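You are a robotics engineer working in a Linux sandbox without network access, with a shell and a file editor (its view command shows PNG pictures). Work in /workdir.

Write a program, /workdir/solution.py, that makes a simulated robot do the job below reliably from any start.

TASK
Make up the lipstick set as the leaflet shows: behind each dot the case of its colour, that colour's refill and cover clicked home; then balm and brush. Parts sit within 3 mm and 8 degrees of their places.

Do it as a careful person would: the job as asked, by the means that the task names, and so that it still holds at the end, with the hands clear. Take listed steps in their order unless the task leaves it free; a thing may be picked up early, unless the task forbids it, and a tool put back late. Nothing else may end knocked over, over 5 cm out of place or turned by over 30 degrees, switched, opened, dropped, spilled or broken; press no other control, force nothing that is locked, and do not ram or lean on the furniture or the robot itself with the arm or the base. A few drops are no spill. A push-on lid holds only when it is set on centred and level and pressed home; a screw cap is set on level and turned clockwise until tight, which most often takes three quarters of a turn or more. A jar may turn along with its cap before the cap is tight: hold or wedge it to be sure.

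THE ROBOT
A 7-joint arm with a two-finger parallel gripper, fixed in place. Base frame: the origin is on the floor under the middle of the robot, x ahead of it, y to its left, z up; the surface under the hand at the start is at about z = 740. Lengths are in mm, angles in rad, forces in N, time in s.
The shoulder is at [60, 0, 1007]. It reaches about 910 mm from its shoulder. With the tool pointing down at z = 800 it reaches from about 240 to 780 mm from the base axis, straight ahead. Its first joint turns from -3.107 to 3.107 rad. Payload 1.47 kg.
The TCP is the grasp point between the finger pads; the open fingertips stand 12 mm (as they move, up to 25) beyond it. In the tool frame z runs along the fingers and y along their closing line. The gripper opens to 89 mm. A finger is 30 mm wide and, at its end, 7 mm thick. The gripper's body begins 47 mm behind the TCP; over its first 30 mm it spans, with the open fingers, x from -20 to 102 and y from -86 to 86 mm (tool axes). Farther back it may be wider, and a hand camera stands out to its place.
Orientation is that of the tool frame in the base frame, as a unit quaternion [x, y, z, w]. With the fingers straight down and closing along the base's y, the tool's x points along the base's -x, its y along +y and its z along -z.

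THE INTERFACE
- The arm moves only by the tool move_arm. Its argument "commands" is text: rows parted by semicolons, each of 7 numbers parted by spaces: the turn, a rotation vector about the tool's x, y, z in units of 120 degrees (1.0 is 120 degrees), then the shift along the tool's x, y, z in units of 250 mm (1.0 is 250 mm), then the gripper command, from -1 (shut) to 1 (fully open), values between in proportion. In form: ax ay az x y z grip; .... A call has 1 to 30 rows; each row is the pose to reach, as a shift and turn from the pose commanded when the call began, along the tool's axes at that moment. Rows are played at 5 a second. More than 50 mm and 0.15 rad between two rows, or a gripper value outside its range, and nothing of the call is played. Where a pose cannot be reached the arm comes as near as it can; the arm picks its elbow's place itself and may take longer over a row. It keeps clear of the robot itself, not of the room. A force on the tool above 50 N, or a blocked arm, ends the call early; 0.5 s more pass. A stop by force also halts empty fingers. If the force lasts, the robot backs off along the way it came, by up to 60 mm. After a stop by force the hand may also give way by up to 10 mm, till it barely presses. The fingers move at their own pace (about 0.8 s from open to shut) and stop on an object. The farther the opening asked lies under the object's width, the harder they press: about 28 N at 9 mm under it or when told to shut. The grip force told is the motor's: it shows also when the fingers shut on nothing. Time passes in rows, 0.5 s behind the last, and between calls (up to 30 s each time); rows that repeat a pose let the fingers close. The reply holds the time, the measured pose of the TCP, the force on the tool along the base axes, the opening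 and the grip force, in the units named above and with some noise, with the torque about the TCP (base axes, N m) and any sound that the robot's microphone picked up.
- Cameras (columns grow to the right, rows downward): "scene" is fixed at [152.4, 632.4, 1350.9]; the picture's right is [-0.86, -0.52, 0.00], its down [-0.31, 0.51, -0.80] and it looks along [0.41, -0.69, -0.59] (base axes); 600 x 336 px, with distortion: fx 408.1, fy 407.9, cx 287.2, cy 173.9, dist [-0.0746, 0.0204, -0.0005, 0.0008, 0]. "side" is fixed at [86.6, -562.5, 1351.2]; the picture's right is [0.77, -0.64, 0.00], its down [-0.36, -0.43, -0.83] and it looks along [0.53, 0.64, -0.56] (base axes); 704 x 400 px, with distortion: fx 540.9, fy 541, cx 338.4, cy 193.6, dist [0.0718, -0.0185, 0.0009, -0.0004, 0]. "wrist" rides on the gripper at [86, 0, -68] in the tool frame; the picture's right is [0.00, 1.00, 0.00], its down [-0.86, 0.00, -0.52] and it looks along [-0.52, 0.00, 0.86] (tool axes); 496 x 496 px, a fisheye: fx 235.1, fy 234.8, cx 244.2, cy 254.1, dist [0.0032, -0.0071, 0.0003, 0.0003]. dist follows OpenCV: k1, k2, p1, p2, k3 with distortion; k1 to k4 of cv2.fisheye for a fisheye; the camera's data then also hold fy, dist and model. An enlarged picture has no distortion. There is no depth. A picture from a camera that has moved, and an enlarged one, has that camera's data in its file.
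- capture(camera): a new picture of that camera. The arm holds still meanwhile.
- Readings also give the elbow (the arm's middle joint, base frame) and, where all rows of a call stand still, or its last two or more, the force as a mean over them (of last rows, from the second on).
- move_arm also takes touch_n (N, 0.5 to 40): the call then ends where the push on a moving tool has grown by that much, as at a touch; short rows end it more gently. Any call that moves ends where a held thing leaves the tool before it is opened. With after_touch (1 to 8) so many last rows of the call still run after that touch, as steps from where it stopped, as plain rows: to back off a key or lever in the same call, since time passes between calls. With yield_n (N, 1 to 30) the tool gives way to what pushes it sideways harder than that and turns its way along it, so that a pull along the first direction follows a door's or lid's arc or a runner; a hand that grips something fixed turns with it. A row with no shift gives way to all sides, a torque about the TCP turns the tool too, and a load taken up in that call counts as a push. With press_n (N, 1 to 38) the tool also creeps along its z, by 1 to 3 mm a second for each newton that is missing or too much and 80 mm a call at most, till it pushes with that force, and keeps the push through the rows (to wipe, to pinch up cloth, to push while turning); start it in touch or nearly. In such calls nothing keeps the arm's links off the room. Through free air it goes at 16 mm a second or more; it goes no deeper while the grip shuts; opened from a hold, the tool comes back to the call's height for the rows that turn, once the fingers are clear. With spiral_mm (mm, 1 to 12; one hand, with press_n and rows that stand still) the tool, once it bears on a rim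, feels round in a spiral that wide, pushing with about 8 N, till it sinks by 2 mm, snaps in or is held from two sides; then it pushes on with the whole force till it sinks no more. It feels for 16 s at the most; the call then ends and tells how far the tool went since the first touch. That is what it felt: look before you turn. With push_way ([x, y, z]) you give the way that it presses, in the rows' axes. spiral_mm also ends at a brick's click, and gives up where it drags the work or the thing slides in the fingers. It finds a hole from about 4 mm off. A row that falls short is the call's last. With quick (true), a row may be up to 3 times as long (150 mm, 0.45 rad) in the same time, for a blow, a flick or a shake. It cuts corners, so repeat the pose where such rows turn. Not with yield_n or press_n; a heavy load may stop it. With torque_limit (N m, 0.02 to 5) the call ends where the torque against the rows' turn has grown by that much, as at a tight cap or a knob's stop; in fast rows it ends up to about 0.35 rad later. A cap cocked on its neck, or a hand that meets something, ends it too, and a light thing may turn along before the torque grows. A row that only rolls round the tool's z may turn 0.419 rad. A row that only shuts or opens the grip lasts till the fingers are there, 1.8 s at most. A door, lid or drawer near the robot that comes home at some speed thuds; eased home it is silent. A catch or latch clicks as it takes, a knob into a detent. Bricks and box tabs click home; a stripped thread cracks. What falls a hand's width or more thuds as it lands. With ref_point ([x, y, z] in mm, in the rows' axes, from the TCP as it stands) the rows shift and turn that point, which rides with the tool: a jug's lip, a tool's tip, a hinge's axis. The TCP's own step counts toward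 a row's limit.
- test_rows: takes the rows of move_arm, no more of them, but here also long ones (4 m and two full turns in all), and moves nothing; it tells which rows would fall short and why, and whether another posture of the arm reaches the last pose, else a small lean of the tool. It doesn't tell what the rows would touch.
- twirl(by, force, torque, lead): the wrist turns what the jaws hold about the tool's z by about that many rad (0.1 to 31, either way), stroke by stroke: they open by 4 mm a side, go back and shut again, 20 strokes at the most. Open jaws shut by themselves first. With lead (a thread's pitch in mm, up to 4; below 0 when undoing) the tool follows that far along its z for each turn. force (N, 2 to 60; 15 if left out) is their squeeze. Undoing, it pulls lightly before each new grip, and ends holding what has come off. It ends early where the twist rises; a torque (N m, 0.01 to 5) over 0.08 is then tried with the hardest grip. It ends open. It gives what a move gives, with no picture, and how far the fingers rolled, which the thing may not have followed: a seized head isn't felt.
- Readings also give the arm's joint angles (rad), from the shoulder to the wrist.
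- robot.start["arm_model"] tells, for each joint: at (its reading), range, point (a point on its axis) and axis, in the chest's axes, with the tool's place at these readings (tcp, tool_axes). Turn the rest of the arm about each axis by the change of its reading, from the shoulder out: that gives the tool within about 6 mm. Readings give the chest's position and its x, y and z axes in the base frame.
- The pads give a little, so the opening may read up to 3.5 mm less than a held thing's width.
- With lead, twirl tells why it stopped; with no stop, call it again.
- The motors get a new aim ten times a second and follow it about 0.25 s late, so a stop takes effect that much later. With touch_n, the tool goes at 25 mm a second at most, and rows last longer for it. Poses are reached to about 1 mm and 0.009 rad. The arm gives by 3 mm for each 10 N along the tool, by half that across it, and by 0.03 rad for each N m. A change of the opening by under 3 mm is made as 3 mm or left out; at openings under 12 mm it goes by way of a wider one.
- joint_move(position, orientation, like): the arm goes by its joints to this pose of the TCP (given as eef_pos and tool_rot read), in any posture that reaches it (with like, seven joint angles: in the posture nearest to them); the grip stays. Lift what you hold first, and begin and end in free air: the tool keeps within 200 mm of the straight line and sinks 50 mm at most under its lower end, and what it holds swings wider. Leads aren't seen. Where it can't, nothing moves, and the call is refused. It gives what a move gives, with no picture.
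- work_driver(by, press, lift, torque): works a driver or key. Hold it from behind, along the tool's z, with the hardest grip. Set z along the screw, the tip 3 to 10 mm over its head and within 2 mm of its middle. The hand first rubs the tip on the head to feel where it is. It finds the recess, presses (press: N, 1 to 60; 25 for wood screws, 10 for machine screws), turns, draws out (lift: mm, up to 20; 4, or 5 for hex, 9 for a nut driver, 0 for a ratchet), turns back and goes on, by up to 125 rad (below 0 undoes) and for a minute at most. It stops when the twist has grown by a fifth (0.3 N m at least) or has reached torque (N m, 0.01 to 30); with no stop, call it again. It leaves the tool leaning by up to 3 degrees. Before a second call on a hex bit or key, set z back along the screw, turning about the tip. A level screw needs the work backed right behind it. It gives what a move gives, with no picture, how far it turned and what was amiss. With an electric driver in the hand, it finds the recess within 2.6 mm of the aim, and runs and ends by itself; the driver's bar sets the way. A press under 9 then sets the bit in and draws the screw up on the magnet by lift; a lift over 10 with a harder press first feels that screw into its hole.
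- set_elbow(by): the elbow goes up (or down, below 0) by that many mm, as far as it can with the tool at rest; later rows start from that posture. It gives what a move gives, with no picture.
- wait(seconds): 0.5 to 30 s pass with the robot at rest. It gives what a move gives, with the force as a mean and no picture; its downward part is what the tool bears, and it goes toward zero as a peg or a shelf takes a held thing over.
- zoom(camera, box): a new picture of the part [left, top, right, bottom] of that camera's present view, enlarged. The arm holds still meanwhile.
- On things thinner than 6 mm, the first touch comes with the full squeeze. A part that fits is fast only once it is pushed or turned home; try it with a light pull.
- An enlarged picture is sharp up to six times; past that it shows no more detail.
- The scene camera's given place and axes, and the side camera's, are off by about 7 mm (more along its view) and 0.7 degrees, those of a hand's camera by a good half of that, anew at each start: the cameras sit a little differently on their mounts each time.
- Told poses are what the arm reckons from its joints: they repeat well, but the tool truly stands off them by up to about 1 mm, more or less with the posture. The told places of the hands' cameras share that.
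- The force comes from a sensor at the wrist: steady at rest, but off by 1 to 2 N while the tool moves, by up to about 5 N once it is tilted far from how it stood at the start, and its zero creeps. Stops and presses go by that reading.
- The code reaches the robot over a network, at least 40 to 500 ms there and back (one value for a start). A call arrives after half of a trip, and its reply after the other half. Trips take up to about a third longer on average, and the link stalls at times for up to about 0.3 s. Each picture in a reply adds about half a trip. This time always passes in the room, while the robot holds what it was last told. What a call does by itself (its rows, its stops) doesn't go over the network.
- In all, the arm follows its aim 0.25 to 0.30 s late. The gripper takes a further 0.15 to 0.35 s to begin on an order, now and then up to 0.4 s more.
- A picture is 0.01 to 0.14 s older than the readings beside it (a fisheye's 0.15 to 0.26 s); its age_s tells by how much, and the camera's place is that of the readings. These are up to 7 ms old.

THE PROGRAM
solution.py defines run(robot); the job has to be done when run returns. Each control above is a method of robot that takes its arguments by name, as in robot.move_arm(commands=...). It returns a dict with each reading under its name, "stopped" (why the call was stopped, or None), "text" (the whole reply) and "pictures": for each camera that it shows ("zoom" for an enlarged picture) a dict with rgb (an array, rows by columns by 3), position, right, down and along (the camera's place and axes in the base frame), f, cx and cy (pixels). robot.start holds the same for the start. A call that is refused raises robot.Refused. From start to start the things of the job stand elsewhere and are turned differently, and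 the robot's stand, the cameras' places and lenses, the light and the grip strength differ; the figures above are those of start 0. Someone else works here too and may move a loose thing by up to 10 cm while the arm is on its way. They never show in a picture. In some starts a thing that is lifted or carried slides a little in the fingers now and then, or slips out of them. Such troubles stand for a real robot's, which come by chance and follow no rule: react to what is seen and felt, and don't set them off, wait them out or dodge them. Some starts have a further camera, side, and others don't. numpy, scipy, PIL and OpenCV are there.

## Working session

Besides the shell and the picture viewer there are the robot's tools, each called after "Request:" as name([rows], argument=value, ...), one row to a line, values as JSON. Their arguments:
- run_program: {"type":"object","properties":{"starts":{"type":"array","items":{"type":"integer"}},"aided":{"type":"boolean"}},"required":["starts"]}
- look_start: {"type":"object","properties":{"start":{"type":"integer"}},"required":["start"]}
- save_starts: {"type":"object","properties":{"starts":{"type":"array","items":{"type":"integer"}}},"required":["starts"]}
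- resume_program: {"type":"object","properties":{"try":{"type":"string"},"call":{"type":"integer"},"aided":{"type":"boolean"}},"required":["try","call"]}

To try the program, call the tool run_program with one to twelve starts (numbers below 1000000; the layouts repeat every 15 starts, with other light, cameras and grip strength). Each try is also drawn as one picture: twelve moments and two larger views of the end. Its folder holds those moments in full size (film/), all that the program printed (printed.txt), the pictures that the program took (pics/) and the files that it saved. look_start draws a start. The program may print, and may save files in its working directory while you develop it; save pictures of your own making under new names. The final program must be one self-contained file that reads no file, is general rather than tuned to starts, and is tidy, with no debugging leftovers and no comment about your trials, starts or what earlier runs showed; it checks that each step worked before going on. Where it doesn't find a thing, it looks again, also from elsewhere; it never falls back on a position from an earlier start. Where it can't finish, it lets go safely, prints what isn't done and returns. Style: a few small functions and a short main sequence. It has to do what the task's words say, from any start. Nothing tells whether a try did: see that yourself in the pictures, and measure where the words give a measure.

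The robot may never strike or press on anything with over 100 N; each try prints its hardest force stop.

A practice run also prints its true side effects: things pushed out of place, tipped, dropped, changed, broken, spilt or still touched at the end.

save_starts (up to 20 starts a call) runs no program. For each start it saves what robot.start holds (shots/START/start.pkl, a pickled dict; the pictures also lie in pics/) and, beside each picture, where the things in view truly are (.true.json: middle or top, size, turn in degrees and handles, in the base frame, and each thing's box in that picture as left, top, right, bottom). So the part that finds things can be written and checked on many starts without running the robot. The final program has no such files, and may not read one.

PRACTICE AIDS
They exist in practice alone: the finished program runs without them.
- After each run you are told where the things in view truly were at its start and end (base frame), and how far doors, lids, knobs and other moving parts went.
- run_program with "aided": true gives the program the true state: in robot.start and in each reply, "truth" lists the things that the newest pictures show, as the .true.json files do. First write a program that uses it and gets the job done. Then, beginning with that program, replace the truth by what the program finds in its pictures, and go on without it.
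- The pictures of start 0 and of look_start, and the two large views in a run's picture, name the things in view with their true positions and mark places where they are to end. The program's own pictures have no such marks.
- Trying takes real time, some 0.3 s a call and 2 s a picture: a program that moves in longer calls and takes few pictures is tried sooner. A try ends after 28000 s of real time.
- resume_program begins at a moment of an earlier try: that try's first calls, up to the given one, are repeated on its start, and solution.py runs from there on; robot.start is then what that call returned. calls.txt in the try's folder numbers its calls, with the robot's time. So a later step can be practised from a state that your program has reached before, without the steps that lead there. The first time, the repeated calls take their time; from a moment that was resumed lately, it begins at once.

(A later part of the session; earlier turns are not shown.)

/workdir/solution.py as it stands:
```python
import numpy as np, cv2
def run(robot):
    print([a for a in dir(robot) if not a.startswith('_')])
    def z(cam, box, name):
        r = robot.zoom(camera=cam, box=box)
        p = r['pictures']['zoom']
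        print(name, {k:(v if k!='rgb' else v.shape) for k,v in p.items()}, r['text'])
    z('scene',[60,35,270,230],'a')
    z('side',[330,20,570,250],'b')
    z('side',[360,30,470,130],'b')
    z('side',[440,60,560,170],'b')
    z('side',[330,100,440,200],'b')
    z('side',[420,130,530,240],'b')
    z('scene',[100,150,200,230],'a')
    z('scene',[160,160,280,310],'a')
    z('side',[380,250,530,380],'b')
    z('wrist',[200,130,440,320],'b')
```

Request:
run_program(starts=[0])

```text
start 0: the program ran to its end; ended at 5 s after 10 calls; force stops 0; side effects: none; picture: runs/002_start0/film.png
truly, at the start (base frame, mm): lipstick stand middle [530.0, 31.0, 755.0], turned 160.0 degrees; red lipstick case middle [626.0, 161.0, 760.0], turned -65.0 degrees; pink lipstick case middle [534.0, 150.0, 760.0], turned -81.0 degrees; orange lipstick case middle [536.0, 300.0, 760.0], turned -88.0 degrees; purple lipstick case middle [698.0, 86.0, 760.0], turned 172.0 degrees; lip brush middle [569.0, -335.0, 795.0], turned -75.0 degrees; lip balm pot middle [692.0, 24.0, 758.0], turned -62.0 degrees; red lipstick refill middle [531.0, -189.0, 775.0], turned -75.0 degrees; red lipstick cover middle [659.0, 206.0, 750.0], turned -1.0 degrees; pink lipstick refill middle [556.0, -286.0, 775.0], turned -75.0 degrees; pink lipstick cover middle [585.0, 273.0, 762.0], turned -98.0 degrees; orange lipstick refill middle [647.0, -146.0, 748.0], turned 49.0 degrees; orange lipstick cover middle [565.0, 193.0, 762.0], turned -115.0 degrees; purple lipstick refill middle [544.0, -238.0, 775.0], turned -75.0 degrees; purple lipstick cover middle [575.0, 352.0, 750.0], turned -14.0 degrees; refill holder middle [544.0, -238.0, 752.0], turned -75.0 degrees
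truly, at the end (base frame, mm): lipstick stand middle [530.0, 31.0, 755.0], turned 160.0 degrees; red lipstick case middle [626.0, 161.0, 760.0], turned -65.0 degrees; pink lipstick case middle [534.0, 150.0, 760.0], turned -81.0 degrees; orange lipstick case middle [536.0, 300.0, 760.0], turned -88.0 degrees; purple lipstick case middle [698.0, 86.0, 760.0], turned 172.0 degrees; lip brush middle [569.0, -335.0, 795.0], turned -75.0 degrees; lip balm pot middle [692.0, 24.0, 758.0], turned -62.0 degrees; red lipstick refill middle [531.0, -189.0, 775.0], turned -75.0 degrees; red lipstick cover middle [659.0, 206.0, 750.0], turned -1.0 degrees; pink lipstick refill middle [556.0, -286.0, 775.0], turned -75.0 degrees; pink lipstick cover middle [585.0, 273.0, 762.0], turned -98.0 degrees; orange lipstick refill middle [647.0, -146.0, 748.0], turned 49.0 degrees; orange lipstick cover middle [565.0, 193.0, 762.0], turned -115.0 degrees; purple lipstick refill middle [544.0, -238.0, 775.0], turned -75.0 degrees; purple lipstick cover middle [575.0, 352.0, 750.0], turned -14.0 degrees; refill holder middle [544.0, -238.0, 752.0], turned -75.0 degrees
7, 704, 3)} 1.73 times; it has an f, cx and cy of its own
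b {'position': array([  86.6, -562.5, 1351.2]), 'right': array([ 0.7658, -0.643 ,  0.    ]), 'down': array([-0.3572, -0.4254, -0.8315]), 'along': array([ 0.5347,  0.6368, -0.5555]), 'f': 2161.0, 'cx': 47.3, 'cy': 649.7, 'age_s': 0.075, 'rgb': (397, 704, 3)} 4.00 times; it has an f, cx and cy of its own
b {'position': array([  86.6, -562.5, 1351.2]), 'right': array([ 0.7658, -0.643 ,  0.    ]), 'down': array([-0.3572, -0.4254, -0.8315]), 'along': array([ 0.5347,  0.6368, -0.5555]), 'f': 1962.1, 'cx': -228.9, 'cy': 481.7, 'age_s': 0.064, 'rgb': (397, 704, 3)} 3.63 times; it has an f, cx and cy of its own
b {'position': array([  86.6, -562.5, 1351.2]), 'right': array([ 0.7658, -0.643 ,  0.    ]), 'down': array([-0.3572, -0.4254, -0.8315]), 'along': array([ 0.5347,  0.6368, -0.5555]), 'f': 2148.5, 'cx': 167.3, 'cy': 371.1, 'age_s': 0.079, 'rgb': (397, 704, 3)} 3.97 times; it has an f, cx and cy of its own
b {'position': array([  86.6, -562.5, 1351.2]), 'right': array([ 0.7658, -0.643 ,  0.    ]), 'down': array([-0.3572, -0.4254, -0.8315]), 'along': array([ 0.5347,  0.6368, -0.5555]), 'f': 1954.6, 'cx': -138.6, 'cy': 229.3, 'age_s': 0.097, 'rgb': (397, 704, 3)} 3.61 times; it has an f, cx and cy of its own
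a {'position': array([ 152.4,  632.4, 1350.9]), 'right': array([-0.857 , -0.5153,  0.    ]), 'down': array([-0.3058,  0.5086, -0.8049]), 'along': array([ 0.4147, -0.6898, -0.5934]), 'f': 1662.4, 'cx': 866.5, 'cy': 98.8, 'age_s': 0.044, 'rgb': (332, 600, 3)} 4.07 times; it has an f, cx and cy of its own
a {'position': array([ 152.4,  632.4, 1350.9]), 'right': array([-0.857 , -0.5153,  0.    ]), 'down': array([-0.3058,  0.5086, -0.8049]), 'along': array([ 0.4147, -0.6898, -0.5934]), 'f': 888.5, 'cx': 448.5, 'cy': 30.5, 'age_s': 0.075, 'rgb': (332, 600, 3)} 2.18 times; it has an f, cx and cy of its own
b {'position': array([  86.6, -562.5, 1351.2]), 'right': array([ 0.7658, -0.643 ,  0.    ]), 'down': array([-0.3572, -0.4254, -0.8315]), 'along': array([ 0.5347,  0.6368, -0.5555]), 'f': 1666.5, 'cx': -4.2, 'cy': -172.0, 'age_s': 0.082, 'rgb': (397, 704, 3)} 3.08 times; it has an f, cx and cy of its own
b {'position': array([ 389. ,   -9.1, 1107.8]), 'right': array([9.e-04, 1.e+00, 3.e-04]), 'down': array([ 0.8559, -0.001 ,  0.5172]), 'along': array([ 5.172e-01, -2.000e-04, -8.559e-01]), 'f': 331.6, 'cx': 69.7, 'cy': 319.0, 'age_s': 0.216, 'rgb': (496, 496, 3)} 1.41 times; it has an f, cx and cy of its own
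```

```bash
cd /workdir; ls -R runs | head -60; head -c 1500 runs/002_start0/printed.txt; cat runs/002_start0/calls.txt; python3 -c "
import cv2,numpy as np,glob
fs=sorted(glob.glob('runs/002_start0/pics/*zoom*.png'))
print(fs)
ims=[cv2.resize(cv2.imread(f),(704,397)) for f in fs[1:9]]
m=np.vstack([np.hstack(ims[i:i+2]) for i in range(0,8,2)])
cv2.imwrite('v/a.png',m)
"
```

```text
runs:
002_start0

runs/002_start0:
calls.txt
film
film.png
pics
printed.txt
solution.py

runs/002_start0/film:
00_0s.png
01_0s.png
02_0s.png
03_0s.png
04_0s.png
05_0s.png
06_5s.png
07_5s.png
08_5s.png
09_5s.png
10_5s.png
11_5s.png

runs/002_start0/pics:
000_scene.json
000_scene.png
000_side.json
000_side.png
000_wrist.json
000_wrist.png
001_zoom.json
001_zoom.png
002_zoom.json
002_zoom.png
003_zoom.json
003_zoom.png
004_zoom.json
004_zoom.png
005_zoom.json
005_zoom.png
006_zoom.json
006_zoom.png
007_zoom.json
007_zoom.png
008_zoom.json
008_zoom.png
009_zoom.json
009_zoom.png
010_zoom.json
010_zoom.png
['Refused', 'start']
a {'position': array([ 152.4,  632.4, 1350.9]), 'right': array([-0.857 , -0.5153,  0.    ]), 'down': array([-0.3058,  0.5086, -0.8049]), 'along': array([ 0.4147, -0.6898, -0.5934]), 'f': 674.5, 'cx': 507.9, 'cy': 236.5, 'age_s': 0.081, 'rgb': (332, 600, 3)} 1.65 times; it has an f, cx and cy of its own
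b {'position': array([  86.6, -562.5, 1351.2]), 'right': array([ 0.7658, -0.643 ,  0.    ]), 'down': array([-0.3572, -0.4254, -0.8315]), 'along': array([ 0.5347,  0.6368, -0.5555]), 'f': 938.2, 'cx': 160.8, 'cy': 299.0, 'age_s': 0.071, 'rgb': (397, 704, 3)} 1.73 times; it has an f, cx and cy of its own
b {'position': array([  86.6, -562.5, 1351.2]), 'right': array([ 0.7658, -0.643 ,  0.    ]), 'down': array([-0.3572, -0.4254, -0.8315]), 'along': array([ 0.5347,  0.6368, -0.5555]), 'f': 2161.0, 'cx': 47.3, 'cy': 649.7, 'age_s': 0.075, 'rgb': (397, 704, 3)} 4.00 times; it has an f, cx and cy of its own
b {'position': array([  86.6, -562.5, 1351.2]), 'right': array([ 0.7658, -0.643 ,  0.    ]), 'down': array([-0.3572, -0.4254, -0.8315]), 'along': array([ 0.5347,  0.6368, -0.5555]), 'f': 1962.1, 'cx': -228.9, 'cy': 481.7, 'age_s': 0.064, 'rgb': (397, 704, 3)} 3.63 times; it has an f, cx and cy of its own
b {'position': array([  86.6, -562.5, 1351.2]), 'right': array([ 0.7658, -0.643 ,  0.    ]), 'down': array([-0.3572, -0.4254, -0.8315]), 'along': array([ 0.5347,  0.6368, -0.5555]), 'f': 2148.5, 'cx': 167.3, 'cy': 371.1, 'age_s': 0.079, 'rgb': (397, 704, 3)} 3.1 0.2 s zoom
2 0.7 s zoom
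3 1.2 s zoom
4 1.7 s zoom
5 2.2 s zoom
6 2.7 s zoom
7 3.2 s zoom
8 3.7 s zoom
9 4.3 s zoom
10 4.7 s zoom
['runs/002_start0/pics/001_zoom.png', 'runs/002_start0/pics/002_zoom.png', 'runs/002_start0/pics/003_zoom.png', 'runs/002_start0/pics/004_zoom.png', 'runs/002_start0/pics/005_zoom.png', 'runs/002_start0/pics/006_zoom.png', 'runs/002_start0/pics/007_zoom.png', 'runs/002_start0/pics/008_zoom.png', 'runs/002_start0/pics/009_zoom.png', 'runs/002_start0/pics/010_zoom.png']
```

View /workdir/v/a.png

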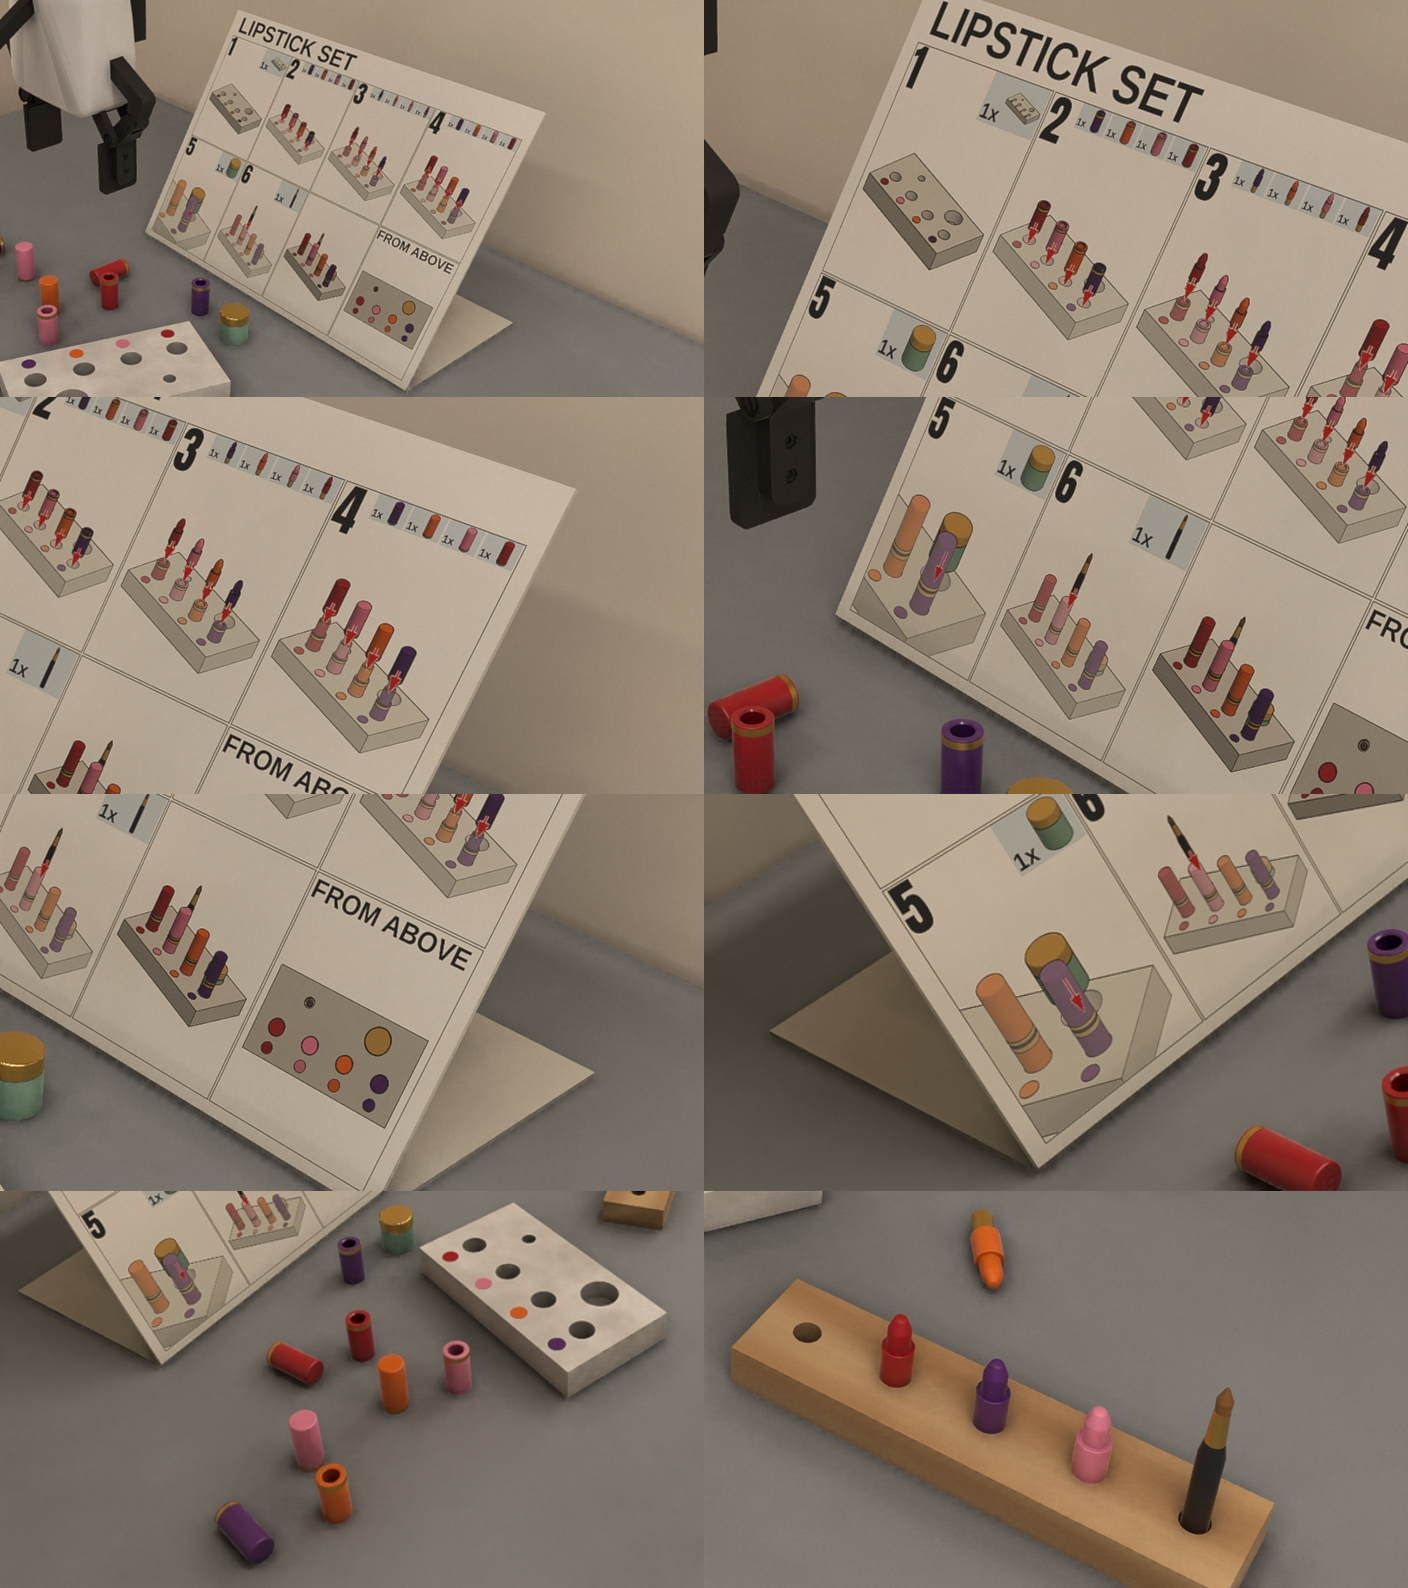

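View /workdir/runs/002_start0/film.png

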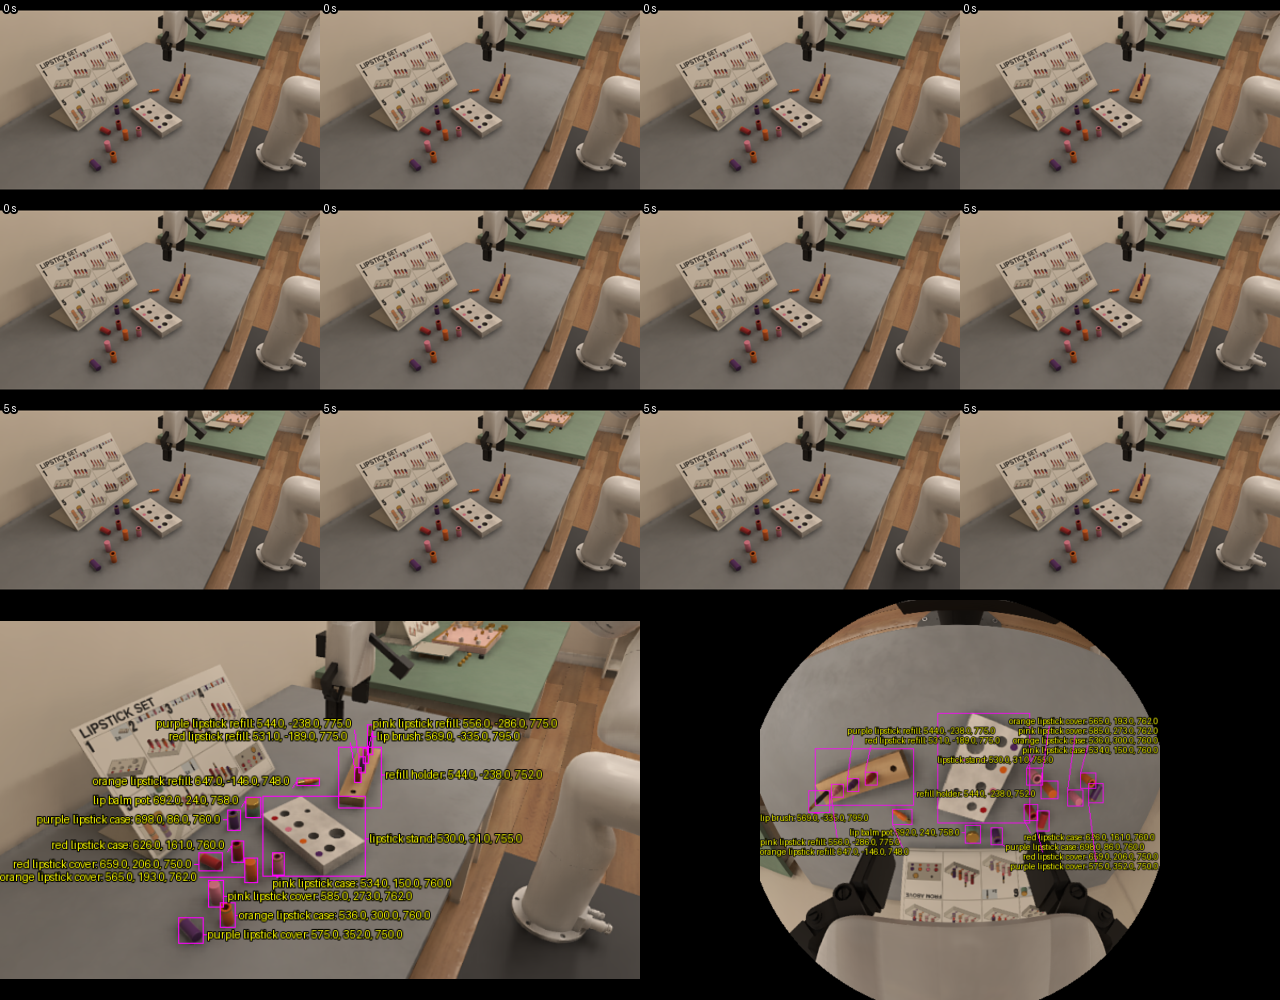

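```bash
cd /workdir; mkdir -p dev; cat > dev/base.py <<'EOF'
import numpy as np, cv2, pickle
from scipy.spatial.transform import Rotation as Rot
np.set_printoptions(precision=2, suppress=True, linewidth=160)
def orient(yaw, pitch=0.):
    c,s=np.cos(yaw),np.sin(yaw)
    R=np.array([[c,s,0],[s,-c,0],[0,0,-1.]])
    return R@Rot.from_rotvec([0,pitch,0]).as_matrix()
class Arm:
    def __init__(s,robot):
        s.r=robot; s.st=robot.start; s.gap=89.; s.log=[]
    @property
    def p(s): return np.array(s.st['eef_pos'])
    @property
    def R(s): return Rot.from_quat(s.st['tool_rot']).as_matrix()
    def go(s,p=None,R=None,gap=None,step=40,hold=0,quiet=False,**kw):
        p=s.p if p is None else np.array(p,float); R=s.R if R is None else R
        if gap is not None: s.gap=gap
        d=s.R.T@(p-s.p); w=Rot.from_matrix(s.R.T@R).as_rotvec()
        n=int(max(1,np.ceil(np.linalg.norm(d)/step),np.ceil(np.linalg.norm(w)/.14)))
        fr=[(i+1)/n for i in range(n)]+[1]*hold
        rows=';'.join(' '.join('%.5f'%v for v in [*(w*f/np.radians(120)),*(d*f/250),s.gap/44.5-1]) for f in fr)
        s.st=s.r.move_arm(commands=rows,**kw)
        if not quiet: print('go',p,'->',s.p,'ang',np.degrees(Rot.from_matrix(s.R.T@R).as_rotvec()),'q',s.st['joint angles'],'F',s.st['force'],'gap',s.st['finger_gap'],s.st['gripper_force'],s.st['stopped'],list(s.st.get('pictures',{})))
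        return s.st
def proj(c,P):
    P=np.atleast_2d(P)-c['position']; X=np.stack([P@c['right'],P@c['down'],P@c['along']],1)
    if c.get('model')=='fisheye':
        r=np.hypot(X[:,0],X[:,1]); t=np.arctan2(r,X[:,2]); k=c['dist']
        td=t*(1+k[0]*t**2+k[1]*t**4+k[2]*t**6+k[3]*t**8); u=X[:,:2]*(td/np.maximum(r,1e-9))[:,None]
    else:
        u=X[:,:2]/X[:,2:]
        if 'dist' in c:
            k=c['dist']; r2=(u**2).sum(1,keepdims=True); u=u*(1+k[0]*r2+k[1]*r2**2)
    return u*[c['f'],c.get('fy',c['f'])]+[c['cx'],c['cy']]
def zoom_at(a,cam,c,P,half):
    u=proj(c,P)[0]; h=half*c['f']/np.linalg.norm(P-c['position'])
    r=a.r.zoom(camera=cam,box=[float(v) for v in (u[0]-h,u[1]-h,u[0]+h,u[1]+h)])
    a.log.append((cam,a.p,a.R,a.st['finger_gap'],r['pictures']['zoom']))
    return r
EOF
cat > dev/e1.py <<'EOF'
def run(robot):
    a=Arm(robot); S=robot.start['pictures']
    r=a.go([480,0,1040],orient(np.radians(90)))
    print(r['text'], list(r))
    a.go([480,0,1040],orient(np.radians(0)))
    print(robot.test_rows(commands='0 0 0 2 0 1 1'))
    r=robot.joint_move(position=[480,0,1040],orientation=list(Rot.from_matrix(orient(0)).as_quat()),like=[0,0,0,1.8,0,1.3,0]); a.st=r; print(r['text'])
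    a.go([400,-120,900],orient(0))
    for g in (89,60,40,21,12,0):
        a.go([400,-120,785],orient(0),gap=g,hold=5)
        r=a.go([400,-120,745],touch_n=2,step=2.)
        if g==21: print(r['text'])
    # gripper portraits
    P=np.array([380,-250,1000.])
    view=np.arctan2(P[1]+562,P[0]-86)
    for dy,pit,g in ((90,0,21),(0,0,21),(0,0,45),(0,0,89),(90,0,89)):
        a.go(P,orient(view-np.radians(dy)),gap=g,hold=5)
        zoom_at(a,'side',S['side'],P+[0,0,50],100)
    pickle.dump(a.log,open('log.pkl','wb'))
EOF
cat dev/base.py dev/e1.py > solution.py
```

```text
(no output)
```

Request:
run_program(starts=[0])

```text
start 0: the program ran to its end; ended at 64 s after 27 calls; force stops 0; side effects: none; picture: runs/003_start0/film.png
truly, at the start (base frame, mm): lipstick stand middle [530.0, 31.0, 755.0], turned 160.0 degrees; red lipstick case middle [626.0, 161.0, 760.0], turned -65.0 degrees; pink lipstick case middle [534.0, 150.0, 760.0], turned -81.0 degrees; orange lipstick case middle [536.0, 300.0, 760.0], turned -88.0 degrees; purple lipstick case middle [698.0, 86.0, 760.0], turned 172.0 degrees; lip brush middle [569.0, -335.0, 795.0], turned -75.0 degrees; lip balm pot middle [692.0, 24.0, 758.0], turned -62.0 degrees; red lipstick refill middle [531.0, -189.0, 775.0], turned -75.0 degrees; red lipstick cover middle [659.0, 206.0, 750.0], turned -1.0 degrees; pink lipstick refill middle [556.0, -286.0, 775.0], turned -75.0 degrees; pink lipstick cover middle [585.0, 273.0, 762.0], turned -98.0 degrees; orange lipstick refill middle [647.0, -146.0, 748.0], turned 49.0 degrees; orange lipstick cover middle [565.0, 193.0, 762.0], turned -115.0 degrees; purple lipstick refill middle [544.0, -238.0, 775.0], turned -75.0 degrees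; purple lipstick cover middle [575.0, 352.0, 750.0], turned -14.0 degrees; refill holder middle [544.0, -238.0, 752.0], turned -75.0 degrees
truly, at the end (base frame, mm): lipstick stand middle [530.0, 31.0, 755.0], turned 160.0 degrees; red lipstick case middle [626.0, 161.0, 760.0], turned -65.0 degrees; pink lipstick case middle [534.0, 150.0, 760.0], turned -81.0 degrees; orange lipstick case middle [536.0, 300.0, 760.0], turned -88.0 degrees; purple lipstick case middle [698.0, 86.0, 760.0], turned 172.0 degrees; lip brush middle [569.0, -335.0, 795.0], turned -75.0 degrees; lip balm pot middle [692.0, 24.0, 758.0], turned -62.0 degrees; red lipstick refill middle [531.0, -189.0, 775.0], turned -75.0 degrees; red lipstick cover middle [659.0, 206.0, 750.0], turned -1.0 degrees; pink lipstick refill middle [556.0, -286.0, 775.0], turned -75.0 degrees; pink lipstick cover middle [585.0, 273.0, 762.0], turned -98.0 degrees; orange lipstick refill middle [647.0, -146.0, 748.0], turned 49.0 degrees; orange lipstick cover middle [565.0, 193.0, 762.0], turned -115.0 degrees; purple lipstick refill middle [544.0, -238.0, 775.0], turned -75.0 degrees; purple lipstick cover middle [575.0, 352.0, 750.0], turned -14.0 degrees; refill holder middle [544.0, -238.0, 752.0], turned -75.0 degrees
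w 12: the force on the tool changed by as much as was asked; the commanded pose now lies on the row's line, as far along as the tool got []
clock: 34.6
eef_pos: [400.1, -120.0, 765.2]
tool_rot: [1.0, 0.0, 0.0, -0.002]
force: [-0.1, -0.5, -0.1]
torque: [0.09, 0.0, 0.0]
finger_gap: 20.8
gripper_force: 0.0
joint angles: [-0.113, 0.086, -0.218, 2.644, 0.052, 0.415, -0.38]
elbow: [134.0, -19.7, 1295.1]
joints allow a turn about the tool's z of: [3.491, -2.618]
chest position: [-0.1, 0.1, 1007.0]
chest axes: [[1.0, 0.0, 0.0], [0.0, 1.0, 0.0], [0.0, 0.0, 1.0]]
stopped in row 12: the force on the tool changed by as much as was asked; the commanded pose now lies on the row's line, as far along as the tool got
go [ 400. -120.  785.] -> [ 399.4 -120.2  784.2] ang [ 0.23 -0.23  0.  ] q [-0.112, 0.014, -0.229, 2.651, 0.002, 0.473, -0.34] F [-0.1, -0.4, -0.5] gap 12.1 0.0 None []
go [ 400. -120.  745.] -> [ 400.  -120.3  765.2] ang [0. 0. 0.] q [-0.112, 0.082, -0.22, 2.651, 0.04, 0.405, -0.367] F [0.1, 0.0, 0.1] gap 12.1 0.1 stopped in row 12: the force on the tool changed by as much as was asked; the commanded pose now lies on the row's line, as far along as the tool got []
go [ 400. -120.  785.] -> [ 399.6 -119.9  784.5] ang [-0.23  0.11  0.  ] q [-0.112, 0.017, -0.227, 2.642, 0.016, 0.485, -0.353] F [0.0, -0.3, 0.0] gap 0.0 23.2 None []
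go [ 400. -120.  745.] -> [ 400.4 -119.8  764.2] ang [0. 0. 0.] q [-0.112, 0.089, -0.218, 2.642, 0.056, 0.415, -0.382] F [-0.2, -0.2, 0.8] gap 0.0 22.9 stopped in row 13: the force on the tool changed by as much as was asked; the commanded pose now lies on the row's line, as far along as the tool got []
go [ 380. -250. 1000.] -> [ 380.  -249.1 1000.8] ang [ 0.23 -0.34 -0.13] q [-0.307, -0.251, -0.321, 2.194, -0.089, 1.183, 0.173] F [-0.1, -0.2, 0.1] gap 20.8 0.1 None []
go [ 380. -250. 1000.] -> [ 380.1 -249.7  999.8] ang [-0.3   0.12 -0.03] q [-0.126, -0.26, -0.487, 2.182, -0.131, 1.199, -1.363] F [-0.3, -0.6, 0.2] gap 20.8 0.1 None []
go [ 380. -250. 1000.] -> [ 379.6 -250.   999.6] ang [ 0.15 -0.06 -0.03] q [-0.127, -0.267, -0.489, 2.19, -0.133, 1.19, -1.365] F [0.2, -0.5, -0.1] gap 45.0 0.1 None []
go [ 380. -250. 1000.] -> [ 380.5 -249.6  999.8] ang [ 0.15 -0.06 -0.03] q [-0.126, -0.267, -0.487, 2.189, -0.131, 1.19, -1.363] F [0.3, -0.6, 0.1] gap 88.7 0.0 None []
go [ 380. -250. 1000.] -> [ 380.  -250.1 1000.6] ang [-0.06  0.15  0.23] q [-0.314, -0.244, -0.321, 2.185, -0.08, 1.192, 0.157] F [0.2, -0.2, -0.2] gap 88.7 0.0 None []
```

```bash
cd /workdir; cut -c1-260 runs/003_start0/printed.txt | head -60; ls runs/003_start0; python3 -c "
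import cv2,numpy as np,glob
fs=sorted(glob.glob('runs/003_start0/pics/*zoom*.png'))
ims=[cv2.imread(f)[:,130:570] for f in fs]; ims.append(ims[0]*0)
m=np.vstack([np.hstack(ims[i:i+3]) for i in range(0,6,3)])
cv2.imwrite('v/a.png',m)
"
```

```text
go [ 480.    0. 1040.] -> [ 479.8    0.3 1039.6] ang [-0.16  0.16 -0.08] q [1.173, -0.407, -0.99, 2.028, -0.347, 1.363, -1.269] F [-0.2, -0.1, -0.1] gap 88.7 0.1 None []
clock: 3.1
eef_pos: [479.8, 0.3, 1039.6]
tool_rot: [0.708, 0.707, -0.002, 0.0]
force: [-0.2, -0.1, -0.1]
torque: [0.02, -0.02, -0.01]
finger_gap: 88.7
gripper_force: 0.1
joint angles: [1.173, -0.407, -0.99, 2.028, -0.347, 1.363, -1.269]
elbow: [65.9, -99.0, 1288.0]
joints allow a turn about the tool's z of: [4.538, -2.443]
chest position: [-0.1, 0.1, 1007.0]
chest axes: [[1.0, 0.0, 0.0], [0.0, 1.0, 0.0], [0.0, 0.0, 1.0]] ['stopped', 'text', 'clock', 'eef_pos', 'tool_rot', 'force', 'torque', 'finger_gap', 'gripper_force', 'joint angles', 'elbow', "joints allow a turn about the tool's z of", 'chest position', 'chest
go [ 480.    0. 1040.] -> [ 480.3    0.1 1040.5] ang [-0.11  0.    0.23] q [0.852, -0.281, -0.75, 2.037, -0.195, 1.319, 0.168] F [-0.6, -0.4, 0.0] gap 88.7 0.0 None []
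{'stopped': None, 'text': 'would fall short: row 1 (row 1: the arm is stretched; short by 234.0 mm and 0.0 rad; no clear posture reaches the last pose from here)', 'would fall short': 'row 1 (row 1: the arm is stretched; short by 234.0 mm and 0.0 rad; no clear
clock: 8.9
eef_pos: [479.9, 0.5, 1040.1]
tool_rot: [1.0, 0.001, -0.001, 0.002]
force: [0.0, -0.5, -0.2]
torque: [0.07, 0.01, 0.0]
finger_gap: 88.7
gripper_force: 0.1
joint angles: [0.002, -0.201, 0.002, 2.044, -0.003, 1.299, 0.002]
elbow: [52.9, -0.0, 1305.0]
chest position: [-0.1, 0.1, 1007.0]
chest axes: [[1.0, 0.0, 0.0], [0.0, 1.0, 0.0], [0.0, 0.0, 1.0]]
go [ 400. -120.  900.] -> [ 399.7 -119.6  898.8] ang [-0.23 -0.23  0.  ] q [-0.133, -0.284, -0.204, 2.536, -0.068, 0.883, -0.286] F [0.5, -0.4, 0.1] gap 88.7 0.1 None []
go [ 400. -120.  785.] -> [ 399.6 -120.3  785.3] ang [0.23 0.11 0.  ] q [-0.115, 0.014, -0.223, 2.644, 0.0, 0.483, -0.339] F [0.3, -0.4, -0.4] gap 88.7 0.0 None []
go [ 400. -120.  745.] -> [ 400.9 -119.6  752.3] ang [-0.11  0.    0.  ] q [-0.119, 0.133, -0.204, 2.644, 0.068, 0.37, -0.386] F [0.5, 0.0, 0.4] gap 88.7 0.1 stopped in row 19: the force on the tool changed by as much as was asked; the commanded pose now lies 
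go [ 400. -120.  785.] -> [ 398.9 -120.2  785.2] ang [0.11 0.11 0.  ] q [-0.113, 0.012, -0.225, 2.646, 0.0, 0.483, -0.34] F [-0.2, -0.3, 0.0] gap 60.1 0.1 None []
go [ 400. -120.  745.] -> [ 400.1 -120.2  761.1] ang [-0.   -0.11 -0.  ] q [-0.115, 0.099, -0.215, 2.646, 0.049, 0.4, -0.375] F [0.2, -0.4, 0.2] gap 60.1 0.3 stopped in row 15: the force on the tool changed by as much as was asked; the commanded pose now lies 
go [ 400. -120.  785.] -> [ 399.9 -119.7  785.1] ang [-0.23  0.    0.  ] q [-0.113, 0.016, -0.225, 2.642, 0.016, 0.485, -0.353] F [-0.1, -0.4, -0.1] gap 40.0 0.1 None []
go [ 400. -120.  745.] -> [ 400.2 -120.3  764.2] ang [0. 0. 0.] q [-0.115, 0.089, -0.218, 2.644, 0.056, 0.412, -0.382] F [-0.2, -0.4, 0.5] gap 40.0 0.1 stopped in row 13: the force on the tool changed by as much as was asked; the commanded pose now lies on the
go [ 400. -120.  785.] -> [ 400.3 -119.9  784.9] ang [-0.23  0.    0.  ] q [-0.113, 0.016, -0.225, 2.642, 0.016, 0.483, -0.353] F [0.0, -0.8, 0.1] gap 20.8 0.0 None []
go [ 400. -120.  745.] -> [ 400.1 -120.   765.2] ang [0. 0. 0.] q [-0.113, 0.086, -0.218, 2.644, 0.052, 0.415, -0.38] F [-0.1, -0.5, -0.1] gap 20.8 0.0 stopped in row 12: the force on the tool changed by as much as was asked; the commanded pose now lies on the
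clock: 34.6
eef_pos: [400.1, -120.0, 765.2]
tool_rot: [1.0, 0.0, 0.0, -0.002]
force: [-0.1, -0.5, -0.1]
torque: [0.09, 0.0, 0.0]
finger_gap: 20.8
gripper_force: 0.0
joint angles: [-0.113, 0.086, -0.218, 2.644, 0.052, 0.415, -0.38]
elbow: [134.0, -19.7, 1295.1]
joints allow a turn about the tool's z of: [3.491, -2.618]
chest position: [-0.1, 0.1, 1007.0]
chest axes: [[1.0, 0.0, 0.0], [0.0, 1.0, 0.0], [0.0, 0.0, 1.0]]
stopped in row 12: the force on the tool changed by as much as was asked; the commanded pose now lies on the row's line, as far along as the tool got
go [ 400. -120.  785.] -> [ 399.4 -120.2  784.2] ang [ 0.23 -0.23  0.  ] q [-0.112, 0.014, -0.229, 2.651, 0.002, 0.473, -0.34] F [-0.1, -0.4, -0.5] gap 12.1 0.0 None []
go [ 400. -120.  745.] -> [ 400.  -120.3  765.2] ang [0. 0. 0.] q [-0.112, 0.082, -0.22, 2.651, 0.04, 0.405, -0.367] F [0.1, 0.0, 0.1] gap 12.1 0.1 stopped in row 12: the force on the tool changed by as much as was asked; the commanded pose now lies on the row
go [ 400. -120.  785.] -> [ 399.6 -119.9  784.5] ang [-0.23  0.11  0.  ] q [-0.112, 0.017, -0.227, 2.642, 0.016, 0.485, -0.353] F [0.0, -0.3, 0.0] gap 0.0 23.2 None []
go [ 400. -120.  745.] -> [ 400.4 -119.8  764.2] ang [0. 0. 0.] q [-0.112, 0.089, -0.218, 2.642, 0.056, 0.415, -0.382] F [-0.2, -0.2, 0.8] gap 0.0 22.9 stopped in row 13: the force on the tool changed by as much as was asked; the commanded pose now lies on the
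go [ 380. -250. 1000.] -> [ 380.  -249.1 1000.8] ang [ 0.23 -0.34 -0.13] q [-0.307, -0.251, -0.321, 2.194, -0.089, 1.183, 0.173] F [-0.1, -0.2, 0.1] gap 20.8 0.1 None []
go [ 380. -250. 1000.] -> [ 380.1 -249.7  999.8] ang [-0.3   0.12 -0.03] q [-0.126, -0.26, -0.487, 2.182, -0.131, 1.199, -1.363] F [-0.3, -0.6, 0.2] gap 20.8 0.1 None []
go [ 380. -250. 1000.] -> [ 379.6 -250.   999.6] ang [ 0.15 -0.06 -0.03] q [-0.127, -0.267, -0.489, 2.19, -0.133, 1.19, -1.365] F [0.2, -0.5, -0.1] gap 45.0 0.1 None []
go [ 380. -250. 1000.] -> [ 380.5 -249.6  999.8] ang [ 0.15 -0.06 -0.03] q [-0.126, -0.267, -0.487, 2.189, -0.131, 1.19, -1.363] F [0.3, -0.6, 0.1] gap 88.7 0.0 None []
go [ 380. -250. 1000.] -> [ 380.  -250.1 1000.6] ang [-0.06  0.15  0.23] q [-0.314, -0.244, -0.321, 2.185, -0.08, 1.192, 0.157] F [0.2, -0.2, -0.2] gap 88.7 0.0 None []
calls.txt
film
film.png
log.pkl
pics
printed.txt
solution.py
```

View /workdir/v/a.png

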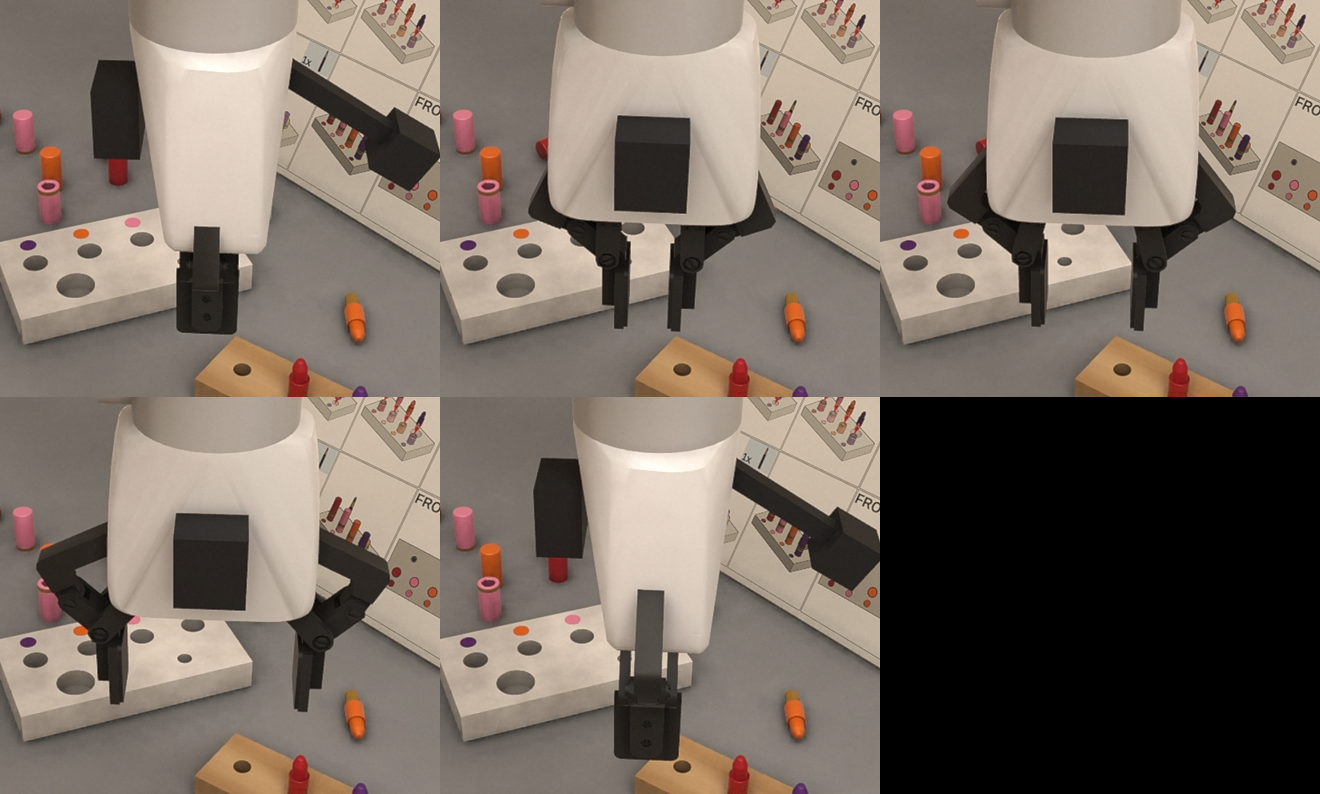

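```bash
cd /workdir; cat > dev/e2.py <<'EOF'
def cap(a,tag):
    r=a.r.capture(camera='wrist'); c=r['pictures']['wrist']
    a.log.append((tag,a.p,a.R,a.st['finger_gap'],c)); return c
def run(robot):
    a=Arm(robot); S=robot.start['pictures']; D=np.radians
    a.st=robot.joint_move(position=[480,0,1040],orientation=list(Rot.from_matrix(orient(0)).as_quat()),like=[0,0,0,1.8,0,1.3,0])
    P=np.array([400,-200,1020.]); v=P+[0,0,50]-S['side']['position']; v/=np.linalg.norm(v)
    zt=np.array([0,0,-1.]); zt-=v*(zt@v); zt/=np.linalg.norm(zt)
    for k,g in ((0,21),(1,21),(1,45)):
        R=np.column_stack([np.cross(-v,zt),-v,zt]) if k==0 else np.column_stack([v,np.cross(zt,v),zt])
        if k==0 and R[0,0]<0: R=R*[-1,-1,1]
        a.go(P,R,gap=g,hold=5,quiet=True)
        zoom_at(a,'side',S['side'],P-R[:,2]*60,100)
        if g==21: zoom_at(a,'side',S['side'],P-R[:,2]*190,150)
    a.go([480,0,1000],orient(0),gap=89,quiet=True)
    C=np.array([530,31,770.])
    for yaw,pit,h in ((0,0,120),(90,0,120),(-90,0,120),(0,25,120),(-45,-20,100),(45,0,60)):
        R=orient(D(yaw),D(pit)); a.go(C+[0,0,h]-R[:,2]*0,R,hold=2,quiet=True)
        c=cap(a,'stand'); zoom_at(a,'wrist',c,C,120)
    a.go([480,0,920],orient(0),gap=45,quiet=True)
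    for tag,P,yaw in (('case',[534,150,760],0),('cover',[585,273,762],0),('lcover',[575,352,750],76),('balm',[692,24,758],90),('lrefill',[647,-146,748],-41),('refill',[531,-189,775],15),('brush',[569,-335,795],15)):
        P=np.array(P,float); a.go([P[0],P[1],920],orient(D(yaw)),quiet=True)
        a.go(P+[0,0,85 if tag=='brush' else 60],hold=2,quiet=True)
        c=cap(a,tag); zoom_at(a,'wrist',c,P,58 if tag=='brush' else 35)
        a.go([P[0],P[1],920],quiet=True)
    pickle.dump(a.log,open('log.pkl','wb'))
EOF
cat dev/base.py dev/e2.py > solution.py
```

```text
(no output)
```

Request:
run_program(starts=[0])

```text
start 0: the program crashed; ended at 8 s after 4 calls; force stops 0; side effects: none; picture: runs/004_start0/film.png
truly, at the start (base frame, mm): lipstick stand middle [530.0, 31.0, 755.0], turned 160.0 degrees; red lipstick case middle [626.0, 161.0, 760.0], turned -65.0 degrees; pink lipstick case middle [534.0, 150.0, 760.0], turned -81.0 degrees; orange lipstick case middle [536.0, 300.0, 760.0], turned -88.0 degrees; purple lipstick case middle [698.0, 86.0, 760.0], turned 172.0 degrees; lip brush middle [569.0, -335.0, 795.0], turned -75.0 degrees; lip balm pot middle [692.0, 24.0, 758.0], turned -62.0 degrees; red lipstick refill middle [531.0, -189.0, 775.0], turned -75.0 degrees; red lipstick cover middle [659.0, 206.0, 750.0], turned -1.0 degrees; pink lipstick refill middle [556.0, -286.0, 775.0], turned -75.0 degrees; pink lipstick cover middle [585.0, 273.0, 762.0], turned -98.0 degrees; orange lipstick refill middle [647.0, -146.0, 748.0], turned 49.0 degrees; orange lipstick cover middle [565.0, 193.0, 762.0], turned -115.0 degrees; purple lipstick refill middle [544.0, -238.0, 775.0], turned -75.0 degrees; purple lipstick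 cover middle [575.0, 352.0, 750.0], turned -14.0 degrees; refill holder middle [544.0, -238.0, 752.0], turned -75.0 degrees
truly, at the end (base frame, mm): lipstick stand middle [530.0, 31.0, 755.0], turned 160.0 degrees; red lipstick case middle [626.0, 161.0, 760.0], turned -65.0 degrees; pink lipstick case middle [534.0, 150.0, 760.0], turned -81.0 degrees; orange lipstick case middle [536.0, 300.0, 760.0], turned -88.0 degrees; purple lipstick case middle [698.0, 86.0, 760.0], turned 172.0 degrees; lip brush middle [569.0, -335.0, 795.0], turned -75.0 degrees; lip balm pot middle [692.0, 24.0, 758.0], turned -62.0 degrees; red lipstick refill middle [531.0, -189.0, 775.0], turned -75.0 degrees; red lipstick cover middle [659.0, 206.0, 750.0], turned -1.0 degrees; pink lipstick refill middle [556.0, -286.0, 775.0], turned -75.0 degrees; pink lipstick cover middle [585.0, 273.0, 762.0], turned -98.0 degrees; orange lipstick refill middle [647.0, -146.0, 748.0], turned 49.0 degrees; orange lipstick cover middle [565.0, 193.0, 762.0], turned -115.0 degrees; purple lipstick refill middle [544.0, -238.0, 775.0], turned -75.0 degrees; purple lipstick cover middle [575.0, 352.0, 750.0], turned -14.0 degrees; refill holder middle [544.0, -238.0, 752.0], turned -75.0 degrees
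Traceback (most recent call last):
  File "solution.py", line 53, in run
    if g==21: zoom_at(a,'side',S['side'],P-R[:,2]*190,150)
              ~~~~~~~^^^^^^^^^^^^^^^^^^^^^^^^^^^^^^^^^^^^^
  File "solution.py", line 37, in zoom_at
    r=a.r.zoom(camera=cam,box=[float(v) for v in (u[0]-h,u[1]-h,u[0]+h,u[1]+h)])
Refused: -113.85477180895043 is not a number from 0 to 400
```

```bash
cd /workdir; cat > dev/portrait.py <<'EOF'
import sys; sys.path.insert(0,'dev')
from base import *
L=pickle.load(open('runs/004_start0/log.pkl','rb'))
out=[]
for i in (0,1,2,4):
    tag,p,R,g,c=L[i]
    ax=0 if i<2 else 1
    sc=3 if i!=1 else 1.5
    U,Z=np.meshgrid((np.arange(720)-360)/sc,(np.arange(600)-500)/sc-(0 if i!=1 else 30))
    Q=np.zeros(U.shape+(3,)); Q[...,ax]=U; Q[...,2]=Z
    uv=proj(c,p+Q.reshape(-1,3)@R.T).reshape(600,720,2).astype(np.float32)
    im=cv2.remap(c['rgb'][:,:,::-1].copy(),uv[...,0],uv[...,1],cv2.INTER_CUBIC)
    im=(255*(im/255.)**.6).astype(np.uint8)
    st=20 if i!=1 else 40
    for u in range(-240,241,st):
        x=int(360+u*sc); cv2.line(im,(x,0),(x,599),(0,160,0),1); cv2.putText(im,str(u),(x+2,595),0,.4,(255,0,0))
    for z in range(-360,41,st):
        y=int(500+(z+(0 if i!=1 else 30))*sc); cv2.line(im,(0,y),(719,y),(0,160,0),1); cv2.putText(im,str(z),(2,y-2),0,.4,(255,0,0))
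    out.append(im)
cv2.imwrite('v/a.png',np.vstack([np.hstack(out[:2]),np.hstack(out[2:])]))
ims=[cv2.resize(l[4]['rgb'],(400,400))[:,:,::-1] for l in L[17:]]
z=ims[1::2]+[ims[0]]
cv2.imwrite('v/b.png',np.vstack([np.hstack(z[:4]),np.hstack(z[4:])]))
EOF
python3 dev/portrait.py
```

```text
Traceback (most recent call last):
  File "/workdir/dev/portrait.py", line 3, in <module>
    L=pickle.load(open('runs/004_start0/log.pkl','rb'))
                  ~~~~^^^^^^^^^^^^^^^^^^^^^^^^^^^^^^^^
FileNotFoundError: [Errno 2] No such file or directory: 'runs/004_start0/log.pkl'
```

View /workdir/v/a.png

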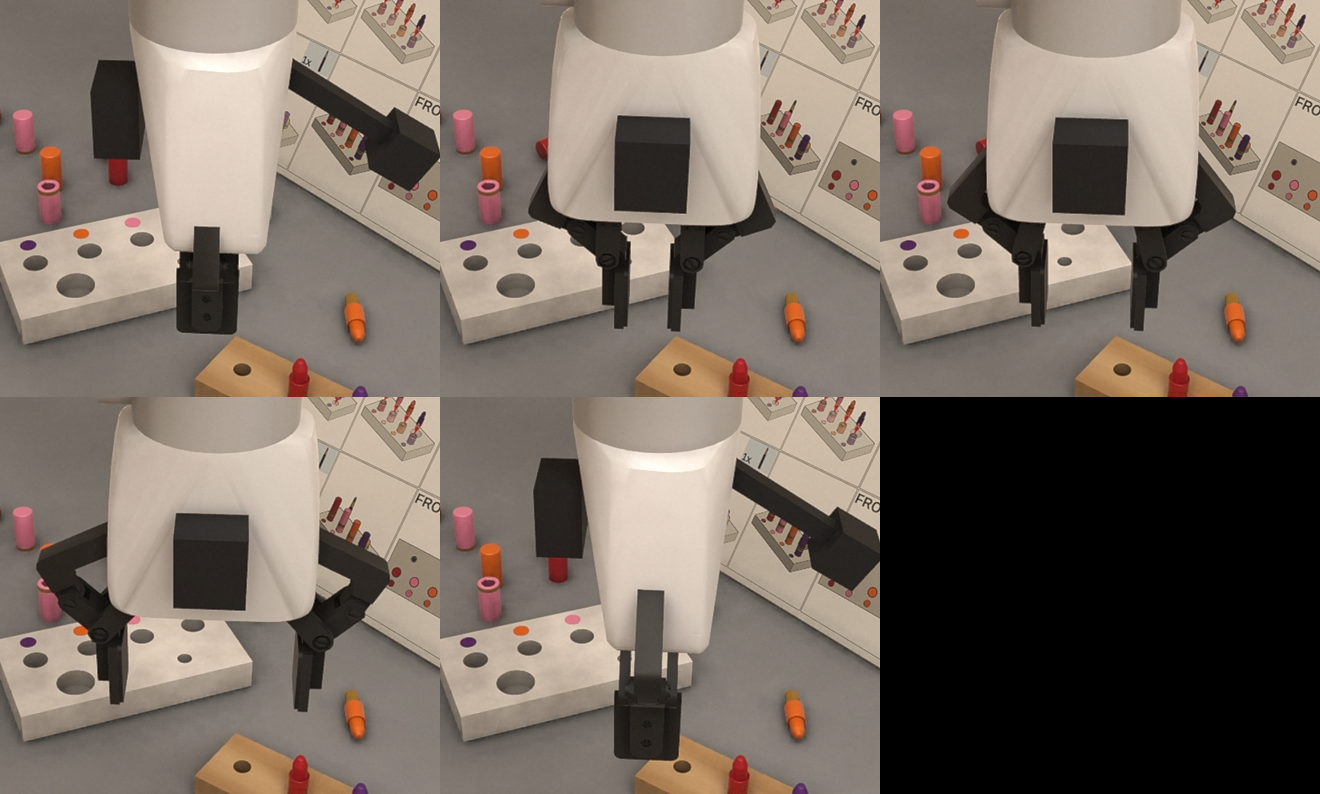

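View /workdir/v/b.png

```text
The path /workdir/v/b.png does not exist. Please provide a valid path.
```

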